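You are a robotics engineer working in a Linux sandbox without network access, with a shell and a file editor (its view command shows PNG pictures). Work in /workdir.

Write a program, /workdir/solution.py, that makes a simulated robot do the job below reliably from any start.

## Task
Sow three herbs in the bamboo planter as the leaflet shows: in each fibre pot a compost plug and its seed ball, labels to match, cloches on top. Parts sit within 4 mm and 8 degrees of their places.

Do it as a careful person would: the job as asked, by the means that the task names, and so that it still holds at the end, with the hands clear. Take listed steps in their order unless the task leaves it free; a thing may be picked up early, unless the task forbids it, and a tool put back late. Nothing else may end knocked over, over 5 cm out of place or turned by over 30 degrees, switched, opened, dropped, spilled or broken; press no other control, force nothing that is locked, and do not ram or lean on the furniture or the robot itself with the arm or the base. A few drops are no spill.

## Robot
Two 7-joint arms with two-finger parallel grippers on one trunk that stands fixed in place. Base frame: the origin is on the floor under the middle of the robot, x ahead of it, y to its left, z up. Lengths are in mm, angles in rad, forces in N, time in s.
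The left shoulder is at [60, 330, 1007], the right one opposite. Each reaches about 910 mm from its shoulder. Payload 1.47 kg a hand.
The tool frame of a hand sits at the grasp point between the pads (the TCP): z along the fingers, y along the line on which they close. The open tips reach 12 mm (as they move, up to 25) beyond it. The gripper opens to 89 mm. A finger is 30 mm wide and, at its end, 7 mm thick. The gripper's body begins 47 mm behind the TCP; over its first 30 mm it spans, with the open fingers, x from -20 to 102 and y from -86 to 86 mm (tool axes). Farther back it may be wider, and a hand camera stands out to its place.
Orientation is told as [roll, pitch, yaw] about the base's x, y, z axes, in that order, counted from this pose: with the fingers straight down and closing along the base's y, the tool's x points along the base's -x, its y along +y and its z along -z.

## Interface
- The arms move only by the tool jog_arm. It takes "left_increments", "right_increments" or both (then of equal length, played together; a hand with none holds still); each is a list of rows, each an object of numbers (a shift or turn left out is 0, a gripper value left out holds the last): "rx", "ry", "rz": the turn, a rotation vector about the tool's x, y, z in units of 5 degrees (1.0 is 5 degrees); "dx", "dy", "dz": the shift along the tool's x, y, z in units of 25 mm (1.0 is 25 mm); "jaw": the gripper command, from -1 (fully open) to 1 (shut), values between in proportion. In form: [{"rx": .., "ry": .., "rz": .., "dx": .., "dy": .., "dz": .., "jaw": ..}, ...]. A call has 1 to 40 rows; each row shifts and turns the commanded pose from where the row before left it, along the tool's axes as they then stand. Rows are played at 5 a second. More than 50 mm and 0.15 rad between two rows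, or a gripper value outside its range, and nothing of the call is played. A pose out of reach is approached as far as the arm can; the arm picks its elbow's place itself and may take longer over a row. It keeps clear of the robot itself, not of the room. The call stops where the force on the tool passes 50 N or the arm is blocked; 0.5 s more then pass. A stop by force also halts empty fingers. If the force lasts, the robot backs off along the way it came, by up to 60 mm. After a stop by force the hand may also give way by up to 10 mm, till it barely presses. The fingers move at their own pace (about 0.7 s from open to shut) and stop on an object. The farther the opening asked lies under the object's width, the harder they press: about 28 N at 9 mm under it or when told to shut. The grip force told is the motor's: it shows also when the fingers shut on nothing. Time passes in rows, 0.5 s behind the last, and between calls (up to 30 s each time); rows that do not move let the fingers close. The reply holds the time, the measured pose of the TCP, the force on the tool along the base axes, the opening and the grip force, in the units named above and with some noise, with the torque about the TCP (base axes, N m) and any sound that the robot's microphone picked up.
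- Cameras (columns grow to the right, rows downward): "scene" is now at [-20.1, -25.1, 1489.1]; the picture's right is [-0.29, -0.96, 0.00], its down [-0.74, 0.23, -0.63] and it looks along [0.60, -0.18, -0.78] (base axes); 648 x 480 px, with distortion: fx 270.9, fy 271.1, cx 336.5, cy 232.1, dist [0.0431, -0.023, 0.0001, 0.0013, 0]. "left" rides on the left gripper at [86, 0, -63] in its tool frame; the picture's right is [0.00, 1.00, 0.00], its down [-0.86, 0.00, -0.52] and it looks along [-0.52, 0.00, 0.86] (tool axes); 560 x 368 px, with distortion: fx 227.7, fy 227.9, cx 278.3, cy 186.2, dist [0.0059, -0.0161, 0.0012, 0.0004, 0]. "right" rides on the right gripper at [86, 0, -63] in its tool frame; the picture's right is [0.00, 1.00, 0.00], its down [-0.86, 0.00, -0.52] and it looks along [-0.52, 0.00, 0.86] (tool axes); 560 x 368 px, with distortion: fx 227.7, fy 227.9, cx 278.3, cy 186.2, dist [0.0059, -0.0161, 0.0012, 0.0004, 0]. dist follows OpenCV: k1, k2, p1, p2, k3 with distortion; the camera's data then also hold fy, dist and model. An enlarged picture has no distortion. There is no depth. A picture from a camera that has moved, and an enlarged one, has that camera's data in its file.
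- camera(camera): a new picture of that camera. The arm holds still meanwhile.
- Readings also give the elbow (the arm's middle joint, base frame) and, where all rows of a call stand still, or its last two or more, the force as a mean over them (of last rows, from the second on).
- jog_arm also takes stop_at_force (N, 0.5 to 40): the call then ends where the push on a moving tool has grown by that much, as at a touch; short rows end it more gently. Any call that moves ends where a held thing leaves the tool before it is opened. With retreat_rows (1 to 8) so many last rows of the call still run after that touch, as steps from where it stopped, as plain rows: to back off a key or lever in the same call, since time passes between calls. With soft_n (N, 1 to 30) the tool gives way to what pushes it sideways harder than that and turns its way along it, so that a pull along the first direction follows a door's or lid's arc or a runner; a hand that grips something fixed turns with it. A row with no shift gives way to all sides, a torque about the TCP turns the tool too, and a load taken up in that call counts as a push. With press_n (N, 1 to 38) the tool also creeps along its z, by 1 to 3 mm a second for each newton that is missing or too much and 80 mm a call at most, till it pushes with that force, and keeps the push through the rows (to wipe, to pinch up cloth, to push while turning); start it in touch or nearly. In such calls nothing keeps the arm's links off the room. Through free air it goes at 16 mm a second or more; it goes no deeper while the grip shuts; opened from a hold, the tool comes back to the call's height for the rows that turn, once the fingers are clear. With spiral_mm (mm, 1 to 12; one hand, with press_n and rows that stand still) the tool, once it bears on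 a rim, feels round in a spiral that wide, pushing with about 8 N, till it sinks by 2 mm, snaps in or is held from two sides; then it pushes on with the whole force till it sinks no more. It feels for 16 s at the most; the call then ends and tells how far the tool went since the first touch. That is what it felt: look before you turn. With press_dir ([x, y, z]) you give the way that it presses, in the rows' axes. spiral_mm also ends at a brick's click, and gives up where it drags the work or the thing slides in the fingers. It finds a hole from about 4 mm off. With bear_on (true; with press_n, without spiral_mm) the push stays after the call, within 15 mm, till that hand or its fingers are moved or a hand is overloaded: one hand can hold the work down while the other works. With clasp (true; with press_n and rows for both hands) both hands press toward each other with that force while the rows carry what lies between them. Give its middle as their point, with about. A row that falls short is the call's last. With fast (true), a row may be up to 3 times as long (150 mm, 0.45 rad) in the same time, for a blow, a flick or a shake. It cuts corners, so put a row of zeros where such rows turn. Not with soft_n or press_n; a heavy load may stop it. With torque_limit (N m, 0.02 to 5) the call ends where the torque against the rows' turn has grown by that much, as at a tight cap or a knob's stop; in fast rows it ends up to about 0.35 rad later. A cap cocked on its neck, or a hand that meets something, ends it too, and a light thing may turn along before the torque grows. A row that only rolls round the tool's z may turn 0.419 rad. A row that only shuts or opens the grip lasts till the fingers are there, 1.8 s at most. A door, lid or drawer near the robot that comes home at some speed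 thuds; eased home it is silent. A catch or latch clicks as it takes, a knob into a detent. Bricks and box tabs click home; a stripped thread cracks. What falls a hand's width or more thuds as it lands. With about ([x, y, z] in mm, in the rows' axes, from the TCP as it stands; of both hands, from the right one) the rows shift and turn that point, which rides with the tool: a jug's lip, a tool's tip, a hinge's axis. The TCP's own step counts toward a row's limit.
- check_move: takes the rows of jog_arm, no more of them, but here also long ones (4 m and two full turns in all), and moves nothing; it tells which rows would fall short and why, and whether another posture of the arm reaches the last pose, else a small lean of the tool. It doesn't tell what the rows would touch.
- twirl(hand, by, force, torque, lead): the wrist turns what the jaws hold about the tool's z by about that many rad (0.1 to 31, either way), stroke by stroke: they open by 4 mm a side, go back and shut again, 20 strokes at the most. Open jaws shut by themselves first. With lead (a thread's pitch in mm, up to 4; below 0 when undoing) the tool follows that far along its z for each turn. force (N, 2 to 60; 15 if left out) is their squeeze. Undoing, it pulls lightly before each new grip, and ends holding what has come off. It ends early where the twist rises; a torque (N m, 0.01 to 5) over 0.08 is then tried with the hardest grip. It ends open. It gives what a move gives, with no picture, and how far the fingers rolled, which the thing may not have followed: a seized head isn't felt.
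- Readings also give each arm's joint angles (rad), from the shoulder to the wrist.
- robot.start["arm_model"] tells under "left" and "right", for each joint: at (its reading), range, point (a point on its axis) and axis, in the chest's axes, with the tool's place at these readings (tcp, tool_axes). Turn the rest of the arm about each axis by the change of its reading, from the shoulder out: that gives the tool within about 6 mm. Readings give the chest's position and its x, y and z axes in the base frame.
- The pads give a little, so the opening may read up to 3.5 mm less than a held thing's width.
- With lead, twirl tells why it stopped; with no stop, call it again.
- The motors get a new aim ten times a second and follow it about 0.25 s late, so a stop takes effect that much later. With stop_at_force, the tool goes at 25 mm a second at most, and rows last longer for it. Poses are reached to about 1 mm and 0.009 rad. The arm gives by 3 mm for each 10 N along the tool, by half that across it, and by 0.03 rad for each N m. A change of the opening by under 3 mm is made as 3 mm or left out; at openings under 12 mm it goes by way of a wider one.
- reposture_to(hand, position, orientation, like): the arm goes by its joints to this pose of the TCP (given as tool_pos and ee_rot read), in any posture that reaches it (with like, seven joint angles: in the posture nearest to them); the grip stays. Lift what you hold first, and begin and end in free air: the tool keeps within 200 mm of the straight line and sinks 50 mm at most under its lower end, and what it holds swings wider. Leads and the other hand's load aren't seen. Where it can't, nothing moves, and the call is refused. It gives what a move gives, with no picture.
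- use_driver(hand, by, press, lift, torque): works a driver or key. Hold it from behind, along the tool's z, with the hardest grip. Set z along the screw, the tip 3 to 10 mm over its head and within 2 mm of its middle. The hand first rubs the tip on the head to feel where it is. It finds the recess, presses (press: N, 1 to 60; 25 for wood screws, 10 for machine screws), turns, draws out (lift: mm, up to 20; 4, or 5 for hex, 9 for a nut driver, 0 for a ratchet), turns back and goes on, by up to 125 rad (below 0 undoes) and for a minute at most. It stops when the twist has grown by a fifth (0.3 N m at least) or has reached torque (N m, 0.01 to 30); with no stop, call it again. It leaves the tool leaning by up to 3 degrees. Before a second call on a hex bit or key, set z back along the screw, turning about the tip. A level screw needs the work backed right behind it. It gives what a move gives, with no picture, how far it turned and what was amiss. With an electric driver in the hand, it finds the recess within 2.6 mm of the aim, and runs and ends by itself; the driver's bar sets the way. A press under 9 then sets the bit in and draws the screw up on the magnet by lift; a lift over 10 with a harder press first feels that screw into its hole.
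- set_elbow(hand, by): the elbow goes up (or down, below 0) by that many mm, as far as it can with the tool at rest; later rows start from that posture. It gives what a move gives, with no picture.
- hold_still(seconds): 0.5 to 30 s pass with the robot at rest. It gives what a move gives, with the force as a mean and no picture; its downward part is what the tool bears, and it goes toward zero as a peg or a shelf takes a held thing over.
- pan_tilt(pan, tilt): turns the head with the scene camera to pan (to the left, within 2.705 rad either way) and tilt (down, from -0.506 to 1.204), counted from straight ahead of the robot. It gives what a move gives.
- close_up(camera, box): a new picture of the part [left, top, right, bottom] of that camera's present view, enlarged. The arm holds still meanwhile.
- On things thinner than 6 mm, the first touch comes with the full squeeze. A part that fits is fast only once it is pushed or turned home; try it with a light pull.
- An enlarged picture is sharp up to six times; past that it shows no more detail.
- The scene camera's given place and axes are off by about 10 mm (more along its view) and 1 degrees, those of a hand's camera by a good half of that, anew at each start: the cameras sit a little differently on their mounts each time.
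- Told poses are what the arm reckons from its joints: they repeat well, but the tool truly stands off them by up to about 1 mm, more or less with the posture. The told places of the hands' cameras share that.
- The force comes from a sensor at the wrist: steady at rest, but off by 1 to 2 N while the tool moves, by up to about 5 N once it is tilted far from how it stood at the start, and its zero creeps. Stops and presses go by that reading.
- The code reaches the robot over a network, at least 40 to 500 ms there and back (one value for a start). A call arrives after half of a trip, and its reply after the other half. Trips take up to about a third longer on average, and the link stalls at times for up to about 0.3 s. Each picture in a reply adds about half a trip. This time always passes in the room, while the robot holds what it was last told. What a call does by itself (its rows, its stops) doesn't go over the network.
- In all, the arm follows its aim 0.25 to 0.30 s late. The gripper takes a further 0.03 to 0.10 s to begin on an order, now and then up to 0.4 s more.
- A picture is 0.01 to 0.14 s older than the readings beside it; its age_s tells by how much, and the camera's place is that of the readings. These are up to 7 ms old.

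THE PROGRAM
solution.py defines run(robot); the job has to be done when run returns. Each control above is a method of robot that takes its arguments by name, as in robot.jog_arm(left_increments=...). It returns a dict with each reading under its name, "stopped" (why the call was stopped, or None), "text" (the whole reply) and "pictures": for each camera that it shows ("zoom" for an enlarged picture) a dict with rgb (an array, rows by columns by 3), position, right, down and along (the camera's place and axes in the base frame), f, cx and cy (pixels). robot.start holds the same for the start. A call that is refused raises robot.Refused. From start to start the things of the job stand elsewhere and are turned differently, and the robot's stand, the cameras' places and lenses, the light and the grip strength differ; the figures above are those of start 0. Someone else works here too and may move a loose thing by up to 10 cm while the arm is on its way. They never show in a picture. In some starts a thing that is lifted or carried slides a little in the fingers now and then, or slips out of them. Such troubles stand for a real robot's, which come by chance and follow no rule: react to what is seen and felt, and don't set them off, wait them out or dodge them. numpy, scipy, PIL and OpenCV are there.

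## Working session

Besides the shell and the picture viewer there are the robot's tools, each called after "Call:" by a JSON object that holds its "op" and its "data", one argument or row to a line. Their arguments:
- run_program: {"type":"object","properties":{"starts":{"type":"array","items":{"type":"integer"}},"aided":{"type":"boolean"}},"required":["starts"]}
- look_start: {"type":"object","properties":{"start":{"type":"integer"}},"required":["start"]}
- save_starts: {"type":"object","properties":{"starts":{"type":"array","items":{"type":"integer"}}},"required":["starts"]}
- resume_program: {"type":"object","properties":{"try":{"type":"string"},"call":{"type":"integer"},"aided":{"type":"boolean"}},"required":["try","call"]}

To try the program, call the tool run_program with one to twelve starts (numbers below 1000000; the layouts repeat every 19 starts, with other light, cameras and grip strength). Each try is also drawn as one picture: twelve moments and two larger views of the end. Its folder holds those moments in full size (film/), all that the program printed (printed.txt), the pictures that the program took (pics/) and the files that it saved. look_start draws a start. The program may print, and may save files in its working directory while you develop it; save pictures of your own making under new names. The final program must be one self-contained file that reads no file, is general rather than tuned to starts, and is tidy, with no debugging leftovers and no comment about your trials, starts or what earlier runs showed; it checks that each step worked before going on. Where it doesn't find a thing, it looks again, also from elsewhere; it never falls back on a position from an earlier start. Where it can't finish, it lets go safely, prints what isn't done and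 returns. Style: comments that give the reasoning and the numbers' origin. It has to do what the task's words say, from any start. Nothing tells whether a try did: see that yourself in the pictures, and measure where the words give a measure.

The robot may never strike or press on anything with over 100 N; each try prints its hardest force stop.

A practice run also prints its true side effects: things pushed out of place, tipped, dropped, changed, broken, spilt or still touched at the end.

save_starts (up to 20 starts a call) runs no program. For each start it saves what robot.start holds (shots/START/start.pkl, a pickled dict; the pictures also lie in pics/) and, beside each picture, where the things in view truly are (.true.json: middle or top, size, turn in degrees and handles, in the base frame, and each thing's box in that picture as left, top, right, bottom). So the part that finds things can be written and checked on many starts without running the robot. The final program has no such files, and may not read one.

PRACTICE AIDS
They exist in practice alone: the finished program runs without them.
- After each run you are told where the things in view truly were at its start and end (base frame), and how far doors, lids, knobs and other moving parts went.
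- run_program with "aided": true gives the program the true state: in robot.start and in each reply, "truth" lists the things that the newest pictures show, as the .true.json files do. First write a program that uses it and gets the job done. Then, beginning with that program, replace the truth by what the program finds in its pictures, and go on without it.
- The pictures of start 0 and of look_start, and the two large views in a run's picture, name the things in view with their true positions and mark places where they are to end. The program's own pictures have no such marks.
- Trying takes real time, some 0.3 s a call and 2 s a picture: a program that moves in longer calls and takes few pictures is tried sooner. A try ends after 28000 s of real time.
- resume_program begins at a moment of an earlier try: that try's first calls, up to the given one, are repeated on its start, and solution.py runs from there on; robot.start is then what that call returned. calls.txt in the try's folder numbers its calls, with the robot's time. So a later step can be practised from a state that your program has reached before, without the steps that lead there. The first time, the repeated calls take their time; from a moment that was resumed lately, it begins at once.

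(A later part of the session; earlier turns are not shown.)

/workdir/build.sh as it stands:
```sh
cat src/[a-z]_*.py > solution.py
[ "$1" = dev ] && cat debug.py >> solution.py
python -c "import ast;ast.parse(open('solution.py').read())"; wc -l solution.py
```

```bash
cd /workdir && sh build.sh dev && cat dv.py show.py | head -80; grep -nE "STRAY|SABOT|PRINT|PLAN" runs/029_start5/log.txt | cut -c1-200; ls runs/029_start5 | grep search
```

```text
1697 solution.py
import glob,types,sys
src=''.join(open(f).read() for f in sorted(glob.glob('/workdir/src/[a-z]_*.py')))
open('/workdir/lib.py','w').write(src)
from lib import *
from ds import *
def tool_of(d): return Pose(*d['pose'])
def mkview(d,mount=None,gains=1.0):
    v=View(d['pic'],mount,gains)
    if d['cam']=='right':
        for lo,hi in hand_boxes(d['width'])[:6]: v.hide(tool_of(d)(box_corners(lo,hi)),2.0 if mount is not None else 7)
    return v
def draw(view,outline,pose,im=None,s=1,col=(0,255,0)):
    if im is None: im=cv2.resize(np.clip(view.rgb*(0.6+0.4*view.free[...,None]),0,255).astype(np.uint8)[...,::-1].copy(),None,fx=s,fy=s,interpolation=cv2.INTER_CUBIC)
    for e in outline(view,pose):
        for u in view.project(pose(e.points)): cv2.circle(im,tuple(((u+.5)*s-.5).round().astype(int).tolist()),0 if s<2 else 1,col,-1)
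    return im
import pickle
CAL=pickle.load(open('/workdir/cal.pkl','rb'))
def calof(r):
    mp,mR,pp,yaw,g=CAL[r]; return Pose(mp,mR),upright(*pp,yaw),g
def get(r,pat,i=-1):
    fs=files(r,pat)
    if not fs: return None,None
    d=load(fs[i]); m,pl,g=calof(r)
    return d,(mkview(d,m,g) if d['cam']=='right' else mkview(d))
def true_pose(t): return upright(t['centre'][0],t['centre'][1],t['foot_top_z'][0],t['yaw'])
def central(d,v,key):
    ts=things(d,key); return min(ts,key=lambda t:np.linalg.norm(v.project(np.array(t['centre']))-v.size/2))
np.set_printoptions(precision=2,suppress=True,linewidth=200)
from ds import *
import sys
def sheet(fs,out,cols=3,w=560):
    ims=[]
    for f in fs:
        d=load(f); im=d['pic']['rgb'][...,::-1].copy(); im=cv2.resize(im,(w,int(w*368/560)),interpolation=cv2.INTER_AREA); cv2.putText(im,f.split('start')[1][:-4],(2,12),0,.4,(255,0,255)); ims.append(im)
    while len(ims)%cols: ims.append(ims[0]*0)
    cv2.imwrite(out,np.vstack([np.hstack(ims[i:i+cols]) for i in range(0,len(ims),cols)]))
def tile(ims,out,cols=3,w=560):
    ims=[cv2.resize(im,(w,int(w*368/560)),interpolation=cv2.INTER_AREA) for im in ims]
    while len(ims)%cols: ims.append(ims[0]*0)
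    cv2.imwrite(out,np.vstack([np.hstack(ims[i:i+cols]) for i in range(0,len(ims),cols)]))
if __name__=='__main__':
    r=[x for x in RUNS if x.endswith('start'+sys.argv[1])][0]
    fs=[files(r,p)[-1] for p in sys.argv[2:]]
    sheet(fs,'m0.png')
8:[17 31s] PLAN fibre pot 2 [ 491. -118.  738.] Pot tilt 0 take 120 0 put 120 0 [ 700. -315.  803.] True
16:[25 61s] SABOTAGE fibre pot 5
17:[27 63s] PRINT Station 3: the fibre pot slipped out of the fingers.
27:[35 73s] STRAY True fibre pot Pot [ 559.45 -183.11  772.01] 0 None | est-true [-0.55 -0.11 -1.49] tilt 0
28:[35 73s] PLAN fibre pot 2 [ 559. -183.  772.] Pot tilt 0 take 120 0 put 120 0 [ 700. -315.  803.] True
36:[43 93s] SABOTAGE fibre pot 6
37:[45 96s] PRINT Station 3: the fibre pot slipped out of the fingers.
47:[53 106s] STRAY True fibre pot Pot [ 641.45 -246.91  761.59] 37 None | est-true [ 0.56  0.37 -1.79] tilt 38
48:[53 106s] PLAN fibre pot 2 [ 400. -163.  738.] Pot tilt 0 take 120 0 put 120 0 [ 700. -315.  803.] True
66:[66 136s] PLAN fibre pot 1 [604.  13. 738.] Pot tilt 0 take 120 10 put 195 10 [ 647. -243.  803.] True
128:[105 186s] PRINT Station 2: the fibre pot does not go into its place.
139:[114 204s] STRAY True fibre pot Pot [603.    15.87 738.01] 0 None | est-true [ 1.   -1.13 -1.49] tilt 0
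140:[114 204s] PLAN fibre pot 1 [603.  16. 738.] Pot tilt 0 take 120 10 put 195 10 [ 647. -243.  803.] True
195:[150 255s] PRINT Station 2: the fibre pot does not go into its place.
206:[159 273s] STRAY True fibre pot Pot [603.06  16.34 738.01] 0 None | est-true [ 0.06 -0.66 -1.49] tilt 0
207:[159 273s] PLAN fibre pot 1 [603.  16. 738.] Pot tilt 0 take 120 10 put 195 10 [ 647. -243.  803.] True
262:[195 325s] PRINT Station 2: the fibre pot does not go into its place.
274:[204 343s] STRAY True fibre pot Pot [603.35  15.94 738.01] 0 None | est-true [ 1.35 -1.06 -1.49] tilt 0
275:[204 343s] PLAN fibre pot 1 [603.  16. 738.] Pot tilt 0 take 120 10 put 195 10 [ 647. -243.  803.] True
333:[243 398s] PRINT Station 2: the fibre pot does not go into its place.
344:[252 414s] STRAY True fibre pot Pot [603.38  16.46 738.01] 0 None | est-true [ 1.38 -0.54 -1.49] tilt 0
345:[252 414s] PLAN fibre pot 1 [603.  16. 738.] Pot tilt 0 take 120 10 put 195 10 [ 647. -243.  803.] True
401:[289 466s] PRINT Station 2: the fibre pot does not go into its place.
413:[298 484s] STRAY True fibre pot Pot [603.3   15.53 738.01] 0 None | est-true [ 1.3  -0.47 -1.49] tilt 0
414:[298 484s] PLAN fibre pot 1 [603.  16. 738.] Pot tilt 0 take 120 10 put 195 10 [ 647. -243.  803.] True
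468:[333 532s] PRINT Station 2: the fibre pot does not go into its place.
479:[342 550s] STRAY True fibre pot Pot [602.57  15.78 738.01] 0 None | est-true [ 0.57 -1.22 -1.49] tilt 0
480:[342 550s] PLAN fibre pot 0 [603.  16. 738.] Pot tilt 0 take 120 0 put 120 0 [ 602. -169.  803.] True
484:[345 559s] PRINT Station 1: the fibre pot is not where it was.
492:[351 568s] STRAY True fibre pot Pot [553.98 -33.55 738.01] 0 None | est-true [-0.02 -0.55 -1.49] tilt 0
493:[351 568s] PLAN fibre pot 0 [554. -34. 738.] Pot tilt 0 take 120 0 put 120 0 [ 602. -169.  803.] True
512:[364 594s] PLAN fibre pot 1 [ 641. -247.  762.] Pot tilt 37 take 204 -2 put 120 35 [ 442. -135.  797.] False
517:[369 603s] PRINT Station 2: the fibre pot is not where it was.
524:[375 612s] STRAY True fibre pot Pot [ 649.01 -241.51  746.16] 1 1 | est-true [-0.73  0.41 -1.34] tilt 0
525:[375 612s] PLAN compost plug 2 [ 332. -100.  738.] Plug tilt 0 take 120 0 put 120 0 [ 699. -315.  830.] True
532:[382 626s] SABOTAGE compost plug 9
533:[384 628s] PRINT Station 3: the compost plug slipped out of the fingers.
543:[392 638s] STRAY True compost plug Plug [ 491.1  -184.3   753.09] 80 None | est-true [-1.15  0.24 -2.18] tilt 80
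544:[392 638s] PLAN compost plug 2 [375. -38. 738.] Plug tilt 0 take 120 0 put 120 0 [ 699. -315.  830.] True
551:[399 651s] SABOTAGE compost plug 3
552:[401 654s] PRINT Station 3: the compost plug slipped out of the fingers.
562:[409 663s] STRAY False
570:[413 673s] STRAY False
578:[417 684s] STRAY True compost plug Plug [ 617.14 -532.12  765.98] 98 None | est-true [ 121.98 -343.85    3.99] tilt 80
579:[417 684s] PLAN compost plug 2 [519.  75. 738.] Plug tilt 0 take 120 0 put 120 0 [ 699. -315.  830.] True
599:[432 714s] PLAN compost plug 1 [ 491. -184.  753.] Plug tilt 80 take 213 15 put 313 15 [367. -28. 773.] False
612:[444 739s] PLAN compost plug 1 [ 617. -532.  766.] Plug tilt 98 take 46 3 put 125 -15 [498. -11. 773.] False
617:[450 753s] PRINT Station 2: the compost plug is not where it was.
625:[456 763s] STRAY False
632:[460 772s] STRAY False
639:[464 783s] STRAY False
646:[468 792s] STRAY False
653:[472 801s] STRAY False
660:[476 810s] STRAY False
661:[476 810s] PLAN compost plug 1 [390. -54. 753.] Plug tilt 80 take 133 45 put 120 -35 [357. -76. 787.] False
680:[493 847s] STRAY False
687:[497 856s] STRAY False
694:[501 868s] STRAY False
701:[505 877s] STRAY False
708:[509 886s] STRAY False
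715:[513 894s] STRAY False
716:[513 894s] PLAN compost plug 1 [353. -68. 738.] Plug tilt 0 take 120 0 put 120 0 [ 650. -242.  830.] True
739:[531 928s] STRAY False
745:[535 937s] STRAY False
751:[539 949s] STRAY False
757:[543 957s] STRAY False
763:[547 966s] STRAY False
769:[551 974s] STRAY False
770:[551 974s] PRINT The hand finds no compost plug that it can get at.
776:[555 986s] STRAY False
782:[559 994s] STRAY False
788:[563 1006s] STRAY False
794:[567 1014s] STRAY False
800:[571 1023s] STRAY False
806:[575 1032s] STRAY False
807:[575 1032s] PRINT The hand finds no compost plug that it can get at.
809:[576 1040s] PRINT Not done: the compost plug at station 1.
810:[576 1040s] PRINT Not done: the seed ball at station 1.
811:[576 1040s] PRINT Not done: the seed ball at station 2.
812:[576 1040s] PRINT Not done: the seed ball at station 3.
813:[576 1040s] PRINT Not done: the label at station 1.
814:[576 1040s] PRINT Not done: the label at station 2.
815:[576 1040s] PRINT Not done: the label at station 3.
816:[576 1040s] PRINT Not done: the cloche at station 1.
817:[576 1040s] PRINT Not done: the cloche at station 2.
818:[576 1040s] PRINT Not done: the cloche at station 3.
012_search.pkl
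013_search.pkl
015_search.pkl
016_search.pkl
029_search.pkl
030_search.pkl
039_search.pkl
040_search.pkl
048_search.pkl
049_search.pkl
058_search.pkl
059_search.pkl
068_search.pkl
069_search.pkl
078_search.pkl
079_search.pkl
081_search.pkl
082_search.pkl
088_search.pkl
089_search.pkl
091_search.pkl
092_search.pkl
094_search.pkl
095_search.pkl
096_search.pkl
097_search.pkl
098_search.pkl
099_search.pkl
107_search.pkl
108_search.pkl
109_search.pkl
110_search.pkl
111_search.pkl
112_search.pkl
113_search.pkl
114_search.pkl
115_search.pkl
116_search.pkl
117_search.pkl
118_search.pkl
121_search.pkl
122_search.pkl
123_search.pkl
124_search.pkl
125_search.pkl
126_search.pkl
127_search.pkl
128_search.pkl
129_search.pkl
130_search.pkl
131_search.pkl
132_search.pkl
136_search.pkl
137_search.pkl
138_search.pkl
139_search.pkl
140_search.pkl
141_search.pkl
142_search.pkl
143_search.pkl
144_search.pkl
145_search.pkl
146_search.pkl
147_search.pkl
148_search.pkl
149_search.pkl
150_search.pkl
151_search.pkl
152_search.pkl
153_search.pkl
154_search.pkl
155_search.pkl
156_search.pkl
157_search.pkl
158_search.pkl
159_search.pkl
```

Call:
{"op": "run_program", "data": {
  "starts": [17]
}}

```text
start 17: the program ran to its end; ended at 477 s after 254 calls; force stops 0; side effects: none; picture: runs/030_start17/film.png
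truly, at the start (base frame, mm): bamboo planter middle [684.0, -216.0, 757.0], turned -50.0 degrees; fibre pot middle [366.0, -121.0, 769.0], turned -41.0 degrees; compost plug middle [329.0, -39.0, 761.0], turned -54.0 degrees; red seed ball middle [548.0, -289.0, 761.0], turned -46.0 degrees; red basil label middle [668.0, -376.0, 794.0], turned -42.0 degrees; clear cloche middle [751.0, -529.0, 780.0], turned -42.0 degrees; fibre pot middle [489.0, -99.0, 769.0], turned -39.0 degrees; compost plug middle [413.0, -60.0, 761.0], turned -52.0 degrees; yellow seed ball middle [479.0, -217.0, 761.0], turned -46.0 degrees; yellow dill label middle [706.0, -409.0, 794.0], turned -42.0 degrees; clear cloche middle [864.0, -355.0, 780.0], turned -53.0 degrees; fibre pot middle [567.0, -45.0, 769.0], turned -44.0 degrees; compost plug middle [482.0, 53.0, 761.0], turned -43.0 degrees; blue seed ball middle [514.0, -253.0, 761.0], turned -46.0 degrees; blue parsley label middle [631.0, -342.0, 794.0], turned -42.0 degrees; clear cloche middle [907.0, -473.0, 780.0], turned -57.0 degrees
truly, at the end (base frame, mm): bamboo planter middle [684.0, -216.0, 757.0], turned -50.0 degrees; fibre pot middle [620.0, -155.0, 777.0], turned -11.0 degrees; compost plug middle [620.0, -153.0, 772.0], turned -57.0 degrees; red seed ball middle [620.0, -151.0, 791.0], turned -31.0 degrees; red basil label middle [662.0, -120.0, 794.0], turned -50.0 degrees; clear cloche middle [676.0, -222.0, 814.0], turned -57.0 degrees; fibre pot middle [733.0, -291.0, 777.0], turned -39.0 degrees; compost plug middle [732.0, -292.0, 772.0], turned -56.0 degrees; yellow seed ball middle [675.0, -223.0, 791.0], turned -44.0 degrees; yellow dill label middle [720.0, -187.0, 794.0], turned -50.0 degrees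; clear cloche middle [620.0, -154.0, 814.0], turned -83.0 degrees; fibre pot middle [676.0, -223.0, 777.0], turned -44.0 degrees; compost plug middle [675.0, -225.0, 772.0], turned -42.0 degrees; blue seed ball middle [732.0, -291.0, 791.0], turned -46.0 degrees; blue parsley label middle [775.0, -256.0, 794.0], turned -50.0 degrees; clear cloche middle [731.0, -291.0, 814.0], turned -87.0 degrees
Station 3: the fibre pot is not where it was.
Not done: the red seed ball at station 1 sits 4.6 mm off its place.
```

```bash
cd /workdir && grep -nE "INSPECT|SEAT|PRINT|STRAY" runs/030_start17/log.txt | cut -c1-200; ls runs/030_start17 | tr '\n' ' '
```

```text
11:[19 52s] PRINT Station 3: the fibre pot is not where it was.
17:[25 62s]   SEAT 13 fibre pot 0 False
18:[25 62s]   SEAT 13 fibre pot 1 False
19:[25 62s]   SEAT 13 fibre pot 2 False
20:[25 62s] STRAY True fibre pot Pot [586.67  45.55 738.55] 0 None 
37:[38 92s]   SEAT 16 fibre pot 2 True [0.26 0.71] 0.7
38:[38 92s] INSPECT fibre pot 2 0.76 [0.26 0.71] 0.7
55:[51 116s]   SEAT 19 fibre pot 1 True [0.02 0.26] 0.4
56:[51 116s] INSPECT fibre pot 1 0.26 [0.02 0.26] 0.4
76:[67 144s]   SEAT 23 fibre pot 0 True [ 0.65 -0.03] 0.7
77:[67 144s] INSPECT fibre pot 0 0.65 [ 0.65 -0.03] 0.7
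96:[82 171s]   SEAT 27 compost plug 2 True [-0.75 -0.48] 0.7
97:[82 171s] INSPECT compost plug 2 0.89 [-0.75 -0.48] 0.7
117:[98 200s]   SEAT 31 compost plug 1 True [ 0.7  -1.57] 0.8
118:[98 200s] INSPECT compost plug 1 1.72 [ 0.7  -1.57] 0.8
134:[110 224s]   SEAT 34 compost plug 0 True [-0.89  0.74] 0.9
135:[110 224s] INSPECT compost plug 0 1.16 [-0.89  0.74] 0.9
151:[122 245s]   SEAT 37 blue seed ball 2 True [-0.75 -0.76] 0.0
152:[122 245s] INSPECT blue seed ball 2 1.06 [-0.75 -0.76] 0.0
169:[135 268s]   SEAT 40 yellow seed ball 1 True [-0.06 -0.32] 0.0
170:[135 268s] INSPECT yellow seed ball 1 0.32 [-0.06 -0.32] 0.0
190:[150 292s]   SEAT 44 red seed ball 0 True [-2.9   3.61] 0.0
191:[150 292s] INSPECT red seed ball 0 4.64 [-2.9   3.61] 0.0
212:[168 323s]   SEAT 48 red label 0 True [ 0.58 -1.73] 3.0
213:[168 323s] INSPECT red label 0 1.83 [ 0.58 -1.73] 3.0
237:[188 357s]   SEAT 53 yellow label 1 True [0.07 0.46] 1.1
238:[188 357s] INSPECT yellow label 1 0.46 [0.07 0.46] 1.1
260:[206 387s]   SEAT 58 blue label 2 True [ 0.27 -1.42] 2.9
261:[206 387s] INSPECT blue label 2 1.44 [ 0.27 -1.42] 2.9
283:[224 419s]   SEAT 61 cloche 0 True [0.34 0.8 ] 0.6
284:[224 419s] INSPECT cloche 0 0.87 [0.34 0.8 ] 0.6
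302:[238 446s]   SEAT 65 cloche 1 True [-0.57  0.55] 0.5
303:[238 446s] INSPECT cloche 1 0.79 [-0.57  0.55] 0.5
322:[253 473s]   SEAT 69 cloche 2 True [ 0.19 -0.48] 0.6
323:[253 473s] INSPECT cloche 2 0.52 [ 0.19 -0.48] 0.6
325:[254 477s] PRINT Not done: the red seed ball at station 1 sits 4.6 mm off its place.
001_survey.pkl 002_survey.pkl 003_survey.pkl 004_survey.pkl 005_survey.pkl 006_survey.pkl 007_survey.pkl 008_survey.pkl 009_survey.pkl 010_survey.pkl 011_Pot_take.pkl 012_search.pkl 013_search.pkl 014_Pot_take.pkl 015_Pot2_line_up.pkl 016_Pot2_inspect.pkl 017_Pot_take.pkl 018_Pot1_line_up.pkl 019_Pot1_inspect.pkl 020_Pot_take.pkl 021_Pot_take.pkl 022_Pot0_line_up.pkl 023_Pot0_inspect.pkl 024_Plug_take.pkl 025_Plug_take.pkl 026_Plug2_line_up.pkl 027_Plug2_inspect.pkl 028_Plug_take.pkl 029_Plug_take.pkl 030_Plug1_line_up.pkl 031_Plug1_inspect.pkl 032_Plug_take.pkl 033_Plug0_line_up.pkl 034_Plug0_inspect.pkl 035_Ball_take.pkl 036_Ball2_line_up.pkl 037_Ball2_inspect.pkl 038_Ball_take.pkl 039_Ball1_line_up.pkl 040_Ball1_inspect.pkl 041_Ball_take.pkl 042_Ball_take.pkl 043_Ball0_line_up.pkl 044_Ball0_inspect.pkl 045_Label_take.pkl 046_Label_take.pkl 047_Label0_line_up.pkl 048_Label0_inspect.pkl 049_Label_take.pkl 050_Label_take.pkl 051_Label_take.pkl 052_Label1_line_up.pkl 053_Label1_inspect.pkl 054_Label_take.pkl 055_Label_take.pkl 056_Label_take.pkl 057_Label2_line_up.pkl 058_Label2_inspect.pkl 059_Cloche_take.pkl 060_Cloche0_line_up.pkl 061_Cloche0_inspect.pkl 062_Cloche_take.pkl 063_Cloche_take.pkl 064_Cloche1_line_up.pkl 065_Cloche1_inspect.pkl 066_Cloche_take.pkl 067_Cloche_take.pkl 068_Cloche2_line_up.pkl 069_Cloche2_inspect.pkl calls.txt film film.png log.txt pics printed.txt solution.py 
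```

View /workdir/runs/030_start17/film.png

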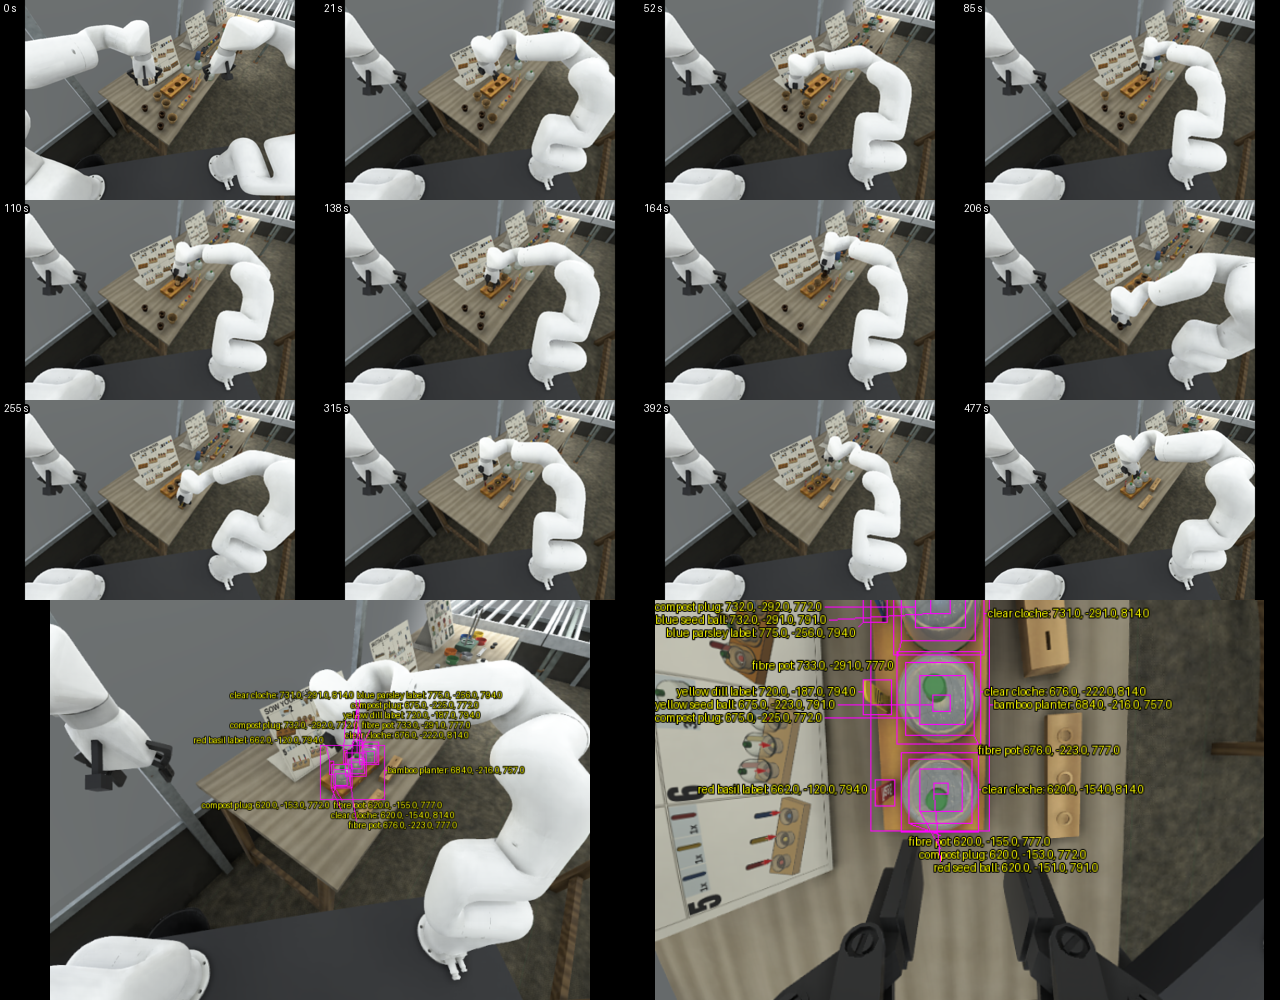

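```bash
cd /workdir && sed -n '136,191p' runs/030_start17/log.txt | cut -c1-230; python dl.py 030_start17 34 43 44 40
```

```text
[110 224s] PLAN blue seed ball 2 [ 514. -253.  751.] Ball tilt 0 take 135 0 put 135 0 [ 732. -290.  819.] True
[111 226s]   jaws 34.0 34.6 0.1
[112 229s]   move [ 514.  -252.7  810.5] 135 0.0 top 876 {'pace': 40.0} err [-0.   0.2 -0.3] [-0.2 -0.2  0.4] q [-0.8  0.4  0.9  2.3 -0.5  0.7  1.3] F [-0.1, -0.2, 0.2] 34.6 0.1 
[113 229s]   fit 35 blue seed ball m 1.00 seen 1.00 d [-0.86 -0.68 -0.09] tilt 0.0 
[114 232s]   move [ 512.9 -252.4  780.5] 135 0.0 top 780 {'pace': 6.0, 'touch': 4.0} err [-0.   0.  -0.1] [-0.2 -0.2 -0.1] q [-0.7  0.4  0.9  2.3 -0.6  0.7  1.4] F [0.2, 0.2, 0.1] 34.6 0.0 
[115 233s]   jaws 13.0 17.9 11.0
[116 235s]   move [ 512.9 -252.5  814.6] 135 0.2 top 815 {'pace': 12.0} err [ 0.7  0.1 -0.4] [-0. -0.  0.] q [-0.8  0.4  1.   2.3 -0.4  0.7  1.3] F [0.2, -0.2, -0.2] 17.9 11.3 
[117 238s]   move [ 731.7 -290.3  841.7] 135 0.2 top 852 {'pace': 30.0} err [-0.3  0.1 -0.4] [ 0.1  0.1 -0.1] q [-0.3  1.   0.7  1.1 -0.6  1.2  1.1] F [0.5, -0.1, -0.2] 17.9 10.6 
[118 238s]   fit 36 blue seed ball m 1.00 seen 0.39 d [-0.81 -0.55  0.05] tilt 0.2 
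[118 238s]   fit 36 blue seed ball m 1.00 seen 0.39 d [-0.81 -0.55  0.05] tilt 0.2 
[118 238s]   planter [ 684.03 -215.79  772.55] -50.35
[119 241s]   move [ 732.2 -290.2  818.7] 135 0.2 top 819 {'pace': 4.0, 'touch': 3.0} err [-0.2  0.2  0.6] [ 0.2 -0.  -0.1] q [-0.3  1.   0.7  1.2 -0.6  1.2  1.1] F [0.0, 0.6, 2.2] 17.9 11.0 
[120 243s]   jaws 24.0 24.0 0.6
[121 245s]   move [ 732.  -290.1  864.2] 135 0.1 top 864 {'pace': 15.0} err [ 0.2  0.3 -0.7] [-0. -0. -0.] q [-0.3  0.9  0.7  1.1 -0.6  1.3  1.1] F [0.1, -0.4, 0.0] 23.7 0.0 
[122 245s]   planter [ 683.81 -215.35  772.55] -50.34
[122 245s]   SEAT 37 blue seed ball 2 True [-0.75 -0.76] 0.0
[122 245s] INSPECT blue seed ball 2 1.06 [-0.75 -0.76] 0.0
[122 245s] PLAN yellow seed ball 1 [ 479. -217.  751.] Ball tilt 0 take 135 0 put 135 0 [ 675. -222.  819.] True
[123 247s]   jaws 34.0 33.6 0.2
[124 250s]   move [ 478.9 -217.1  810.6] 135 0.0 top 864 {'pace': 40.0} err [-0.8 -0.1 -0.8] [-0.2  0.2  0.3] q [-0.8  0.3  1.   2.4 -0.4  0.7  1.3] F [0.2, 0.0, -0.3] 33.6 0.1 
[125 250s]   fit 38 yellow seed ball m 1.00 seen 1.00 d [-0.75 -0.47  0.01] tilt 0.0 
[126 253s]   move [ 478.1 -216.8  780.6] 135 0.0 top 781 {'pace': 6.0, 'touch': 4.0} err [-0.6 -0.8 -0.4] [-0.1  0.1 -0.1] q [-0.7  0.4  0.9  2.4 -0.5  0.6  1.4] F [-0.1, -0.1, -0.2] 33.6 0.0 
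[127 254s]   jaws 13.0 17.9 11.3
[128 256s]   move [ 477.6 -217.6  814.4] 135 0.1 top 814 {'pace': 12.0} err [ 0.2  0.3 -0.2] [-0.1  0.1  0. ] q [-0.8  0.3  1.1  2.4 -0.4  0.7  1.3] F [0.0, -0.1, 0.0] 17.9 11.4 
[129 260s]   move [ 674.6 -223.7  841.4] 135 0.1 top 851 {'pace': 30.0} err [-0.1  0.2  0.4] [-0.1  0.1 -0.1] q [-0.4  0.8  0.8  1.5 -0.6  1.1  1.3] F [0.1, -0.3, -0.2] 17.9 11.7 
[130 260s]   fit 39 yellow seed ball m 1.00 seen 0.38 d [-0.44 -1.31  0.46] tilt 0.2 
[130 260s]   fit 39 yellow seed ball m 1.00 seen 0.38 d [-0.44 -1.31  0.46] tilt 0.2 
[130 260s]   planter [ 683.4  -215.15  772.55] -50.31
[131 262s]   move [ 675.1 -222.6  841.4] 135 0.1 top 841 {} err [-0.5 -0.2  0.3] [ 0.   0.2 -0.1] q [-0.4  0.8  0.8  1.5 -0.6  1.1  1.3] F [0.0, 0.0, -0.3] 17.9 11.1 
[132 265s]   move [ 675.1 -222.6  818.4] 135 0.1 top 818 {'pace': 4.0, 'touch': 3.0} err [0.1 0.1 0.8] [-0.1  0.1 -0.1] q [-0.4  0.8  0.8  1.5 -0.6  1.1  1.3] F [-0.7, -0.2, 2.2] 17.9 11.1 
[133 266s]   jaws 24.0 23.0 0.1
[134 268s]   move [ 675.3 -222.3  864.1] 135 0.0 top 864 {'pace': 15.0} err [-0.9  0.  -0.5] [-0.2  0.  -0. ] q [-0.4  0.8  0.8  1.4 -0.6  1.2  1.3] F [0.0, 0.0, -0.4] 23.7 0.1 
[135 268s]   planter [ 683.56 -215.5   772.55] -50.29
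[135 268s]   SEAT 40 yellow seed ball 1 True [-0.06 -0.32] 0.0
[135 268s] INSPECT yellow seed ball 1 0.32 [-0.06 -0.32] 0.0
[135 268s] PLAN red seed ball 0 [ 549. -289.  751.] Ball tilt 0 take 120 0 put 135 0 [ 619. -155.  819.] True
[136 270s]   jaws 34.0 33.6 0.0
[137 273s]   move [ 548.8 -289.4  810.5] 120 0.0 top 864 {'pace': 40.0} err [-0.1 -0.2 -0.6] [-0.2 -0.2  0.2] q [-0.7  0.4  0.8  2.1 -0.5  0.8  1.5] F [-0.1, 0.0, 0.0] 33.6 0.1 
[138 273s]   fit 41 red seed ball m 1.00 seen 1.00 d [-1.6  -0.73  0.02] tilt 0.0 
[139 275s]   move [ 547.2 -288.6  810.5] 120 0.0 top 811 {} err [ 0.4 -0.7 -0.5] [-0.2 -0.2  0.2] q [-0.7  0.4  0.8  2.1 -0.5  0.8  1.5] F [0.1, -0.2, -0.1] 33.6 0.1 
[140 275s]   fit 42 red seed ball m 1.00 seen 1.00 d [ 0.44 -0.19 -0.02] tilt 0.0 
[141 278s]   move [ 547.3 -289.   780.5] 120 0.0 top 781 {'pace': 6.0, 'touch': 4.0} err [-0.5  0.7  0.3] [-0.1  0.2  0.1] q [-0.7  0.5  0.8  2.1 -0.6  0.7  1.5] F [-0.4, -0.1, -0.1] 33.6 0.1 
[142 279s]   jaws 13.0 17.9 11.5
[143 281s]   move [ 546.8 -288.6  813.8] 120 0.0 top 814 {'pace': 12.0} err [-0.3  0.1 -0.2] [-0.1  0.2  0. ] q [-0.7  0.4  0.9  2.1 -0.5  0.8  1.5] F [0.0, 0.2, -0.4] 17.9 10.4 
[144 284s]   move [ 618.3 -154.3  840.8] 135 0.0 top 851 {'pace': 30.0} err [ 0.2 -0.3  0.3] [ 0.2  0.  -0. ] q [-0.4  0.7  0.8  1.7 -0.6  1.   1.4] F [-0.1, 0.0, -0.2] 17.9 11.3 
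[145 284s]   fit 43 red seed ball m 1.00 seen 0.38 d [-0.17 -0.71  0.43] tilt 0.6 
[145 284s]   fit 43 red seed ball m 1.00 seen 0.38 d [-0.16 -0.71  0.43] tilt 0.6 
[145 284s]   planter [ 683.64 -215.31  772.55] -50.26
[146 286s]   move [ 618.8 -153.7  840.8] 135 0.0 top 841 {} err [-0.2  0.1  0.5] [ 0.2 -0.  -0. ] q [-0.4  0.7  0.8  1.7 -0.6  1.   1.4] F [-0.1, 0.3, -0.2] 17.9 10.9 
[147 288s]    reply ["stopped in row 8 (right hand): the force on the tool changed by as much as was asked; the commanded pose now lies on the row's line, as far along as the tool go"] [618.8, -153.2, 819.3] [0.1, -0.1, 0.4] 17.9
[147 288s]   move [ 618.8 -153.7  817.8] 135 0.0 top 818 {'pace': 4.0, 'touch': 3.0} err [-0.   0.5  1.5] [ 0.2  0.  -0. ] q [-0.4  0.7  0.8  1.7 -0.6  1.   1.5] F [0.1, -0.1, 0.4] 17.9 11.5 STOPPED
[148 290s]   jaws 24.0 23.7 0.0
[149 292s]   move [ 618.7 -153.2  864.3] 135 -0.2 top 864 {'pace': 15.0} err [-0.3  0.1 -0.4] [ 0.1 -0.1 -0. ] q [-0.4  0.7  0.9  1.7 -0.6  1.1  1.4] F [0.1, 0.0, -0.4] 23.7 0.0 
[150 292s]   planter [ 683.67 -215.14  772.55] -50.25
[150 292s]   SEAT 44 red seed ball 0 True [-2.9   3.61] 0.0
[150 292s] INSPECT red seed ball 0 4.64 [-2.9   3.61] 0.0
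```

View /workdir/m0.png

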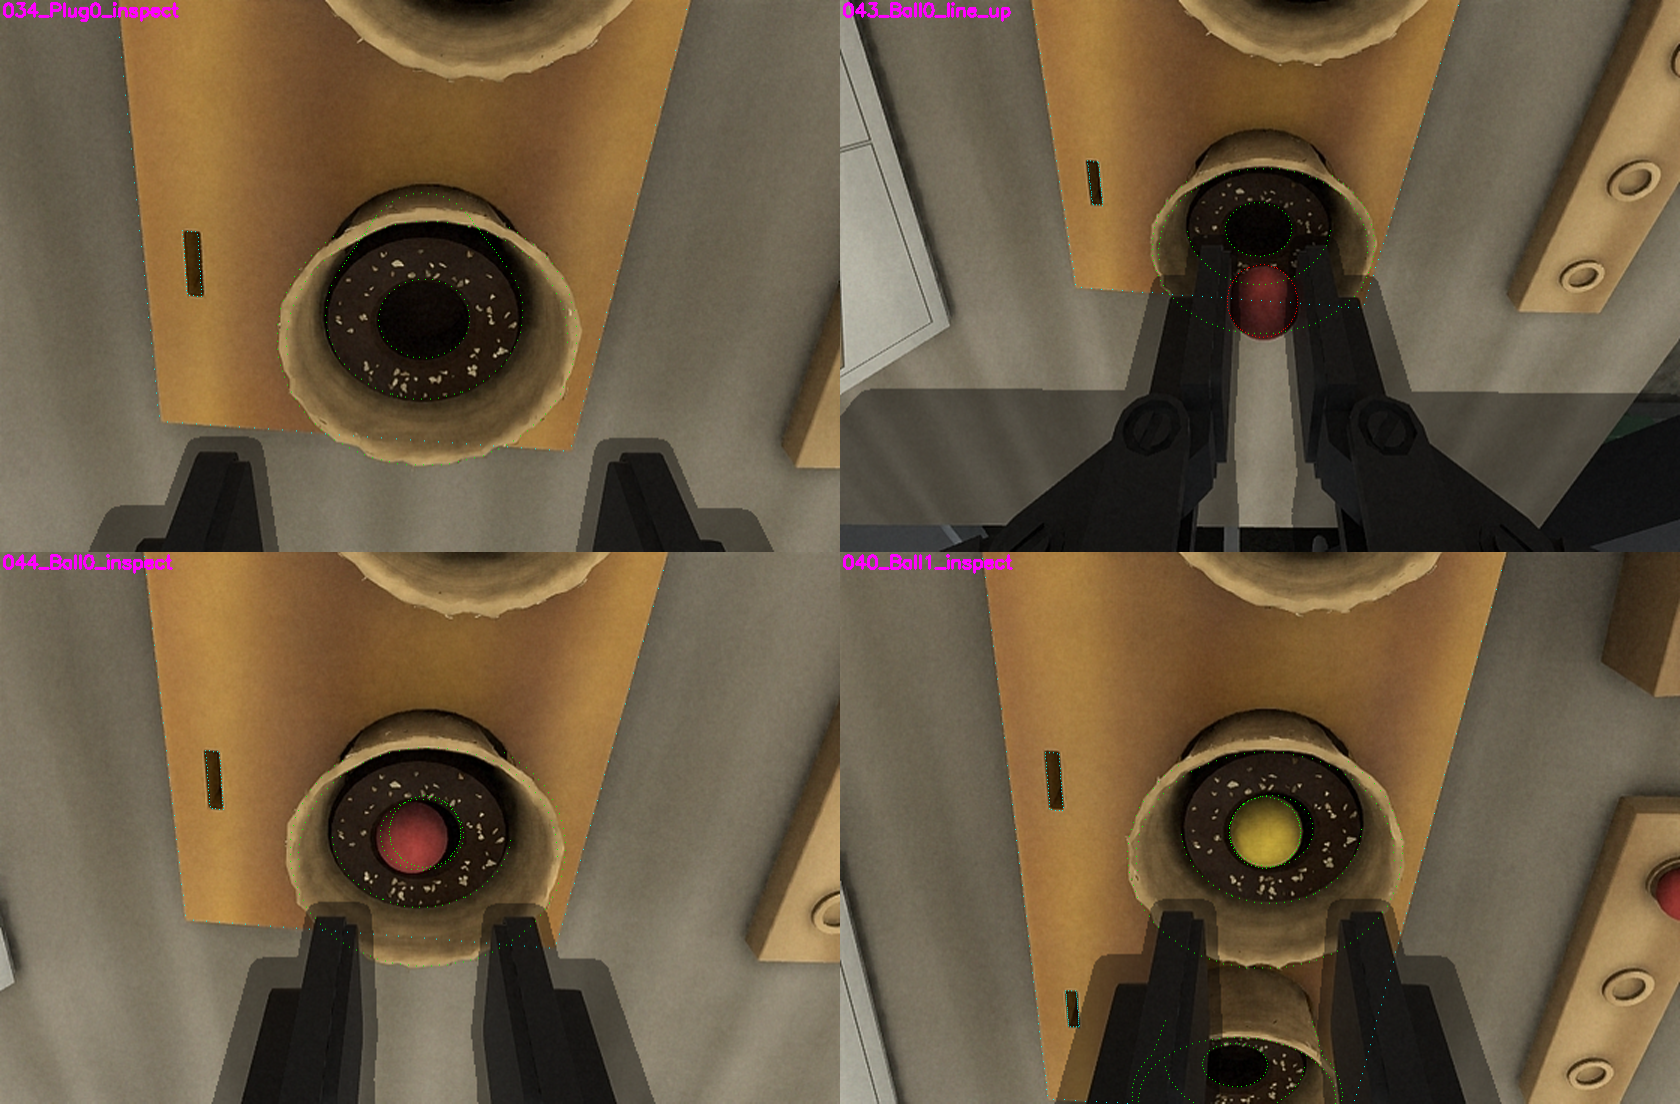

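```bash
cd /workdir && for d in runs/023_* runs/030_*; do echo "$d $(grep SURVEY $d/log.txt | cut -c1-75)"; awk '/PLAN.*seed ball/{b=1} /PLAN.*label/{b=0} b&&/pace.: 4.0/{n=split($0,a,"F "); print "     ball F", a[n]}' $d/log.txt | tr '\n' ' '; echo; grep -E "INSPECT (compost|.*ball)" $d/log.txt | awk '{for(i=1;i<=NF;i++) if($i=="plug"||$i=="ball") printf "%s%s:%s ", substr($i,1,1),$(i+1),$(i+2)}'; echo; done
```

```text
runs/023_start1 [16 33s] SURVEY 15 [ 673.83 -228.66  773.44] -46.9 mount [ 4.96  1.6  -2.65
     ball F [-0.4, 0.7, 0.2] 17.9 16.4       ball F [-0.2, 0.4, 0.5] 17.9 15.5       ball F [0.0, 0.8, 0.0] 17.9 16.2  
p2:2.86 p1:2.16 p0:4.71 b2:1.03 b1:0.81 b0:3.54 
runs/023_start10 [16 32s] SURVEY 15 [ 669.41 -226.31  773.18] -49.3 mount [6.27 4.87 5.21] [
     ball F [-0.1, 0.2, 0.1] 18.1 10.8       ball F [0.0, 0.5, 0.2] 18.1 10.6       ball F [0.1, 0.3, -0.1] 18.1 10.7  
p2:0.92 p1:1.47 p0:3.49 b2:0.92 b1:1.14 b0:1.97 
runs/023_start11 [18 34s] SURVEY 15 [ 649.67 -211.63  771.86] -49.1 mount [-0.43 -4.52  2.14
     ball F [-0.1, -0.5, 0.5] 17.8 15.3 STOPPED      ball F [-0.1, -0.5, 0.7] 17.8 16.8 STOPPED      ball F [-0.7, -0.2, 0.7] 17.8 16.2 STOPPED 
p2:1.15 p1:0.21 p0:0.78 b2:0.37 b1:1.36 b0:0.63 
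runs/023_start12 [16 27s] SURVEY 15 [ 643.55 -248.98  772.82] -40.6 mount [ 3.08  3.05 14.51

p2:1.45 p1:1.4 
runs/023_start13 [17 30s] SURVEY 15 [ 691.45 -210.88  772.72] -46.2 mount [-1.49  9.32 -0.41
     ball F [-0.5, 0.2, 1.5] 17.9 14.2       ball F [-0.7, 0.3, 1.4] 17.9 13.6       ball F [-0.4, 0.3, 0.0] 17.9 13.0  
p2:3.35 p1:1.02 p0:0.71 b2:2.33 b1:0.76 b0:0.26 
runs/023_start14 [16 31s] SURVEY 15 [ 674.19 -217.99  771.08] -29.1 mount [-7.07 -9.16 -1.88
     ball F [0.4, -0.1, 0.4] 18.2 10.2 STOPPED      ball F [-0.2, -0.1, 1.3] 18.2 10.4       ball F [0.0, -0.1, 0.5] 18.2 11.0 STOPPED 
p2:0.52 p1:0.07 p0:0.9 b2:0.37 b1:1.08 b0:1.21 
runs/023_start15 [16 29s] SURVEY 15 [ 665.19 -223.41  771.56] -49.4 mount [ 7.14 -3.27 -9.79
     ball F [0.2, 0.3, 0.6] 17.8 11.1 STOPPED      ball F [0.1, 0.5, 2.1] 17.8 11.2       ball F [0.3, 0.1, 0.3] 17.8 10.9 STOPPED 
p2:0.79 p1:0.76 p0:1.12 b2:0.72 b1:1.04 b0:1.57 
runs/023_start4 [17 29s] SURVEY 15 [ 661.36 -196.13  771.91] -44.5 mount [ -2.66   2.19 -10
     ball F [-0.5, 0.2, 0.8] 18.0 14.1 STOPPED      ball F [-0.2, 0.2, 0.3] 18.0 13.6 STOPPED      ball F [-0.3, 0.0, 0.2] 18.0 14.1 STOPPED 
p2:4.29 p1:0.48 p0:2.94 b2:2.76 b1:0.35 b0:1.66 
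runs/023_start5 


runs/023_start7 


runs/023_start8 [17 29s] SURVEY 15 [ 658.66 -215.58  773.  ] -43.1 mount [ -5.15   0.33 -16
     ball F [-0.2, -0.6, 2.1] 18.0 9.8       ball F [-0.3, -0.4, 2.1] 18.0 11.0       ball F [0.0, -0.1, 0.0] 18.0 10.6  
p2:0.68 p1:0.45 p0:0.87 b2:1.0 b1:0.83 b0:0.95 
runs/023_start9 


runs/030_start17 [16 32s] SURVEY 15 [ 683.98 -215.7   772.55] -50.3 mount [-2.55  0.02  0.65
     ball F [0.0, 0.6, 2.2] 17.9 11.0       ball F [-0.7, -0.2, 2.2] 17.9 11.1       ball F [0.1, -0.1, 0.4] 17.9 11.5 STOPPED 
p2:0.89 p1:1.72 p0:1.16 b2:1.06 b1:0.32 b0:4.64 
```

```bash
cd /workdir && python dl.py 029_start5 94 96 98 107 109 111 113 115 117
```

```text
(no output)
```

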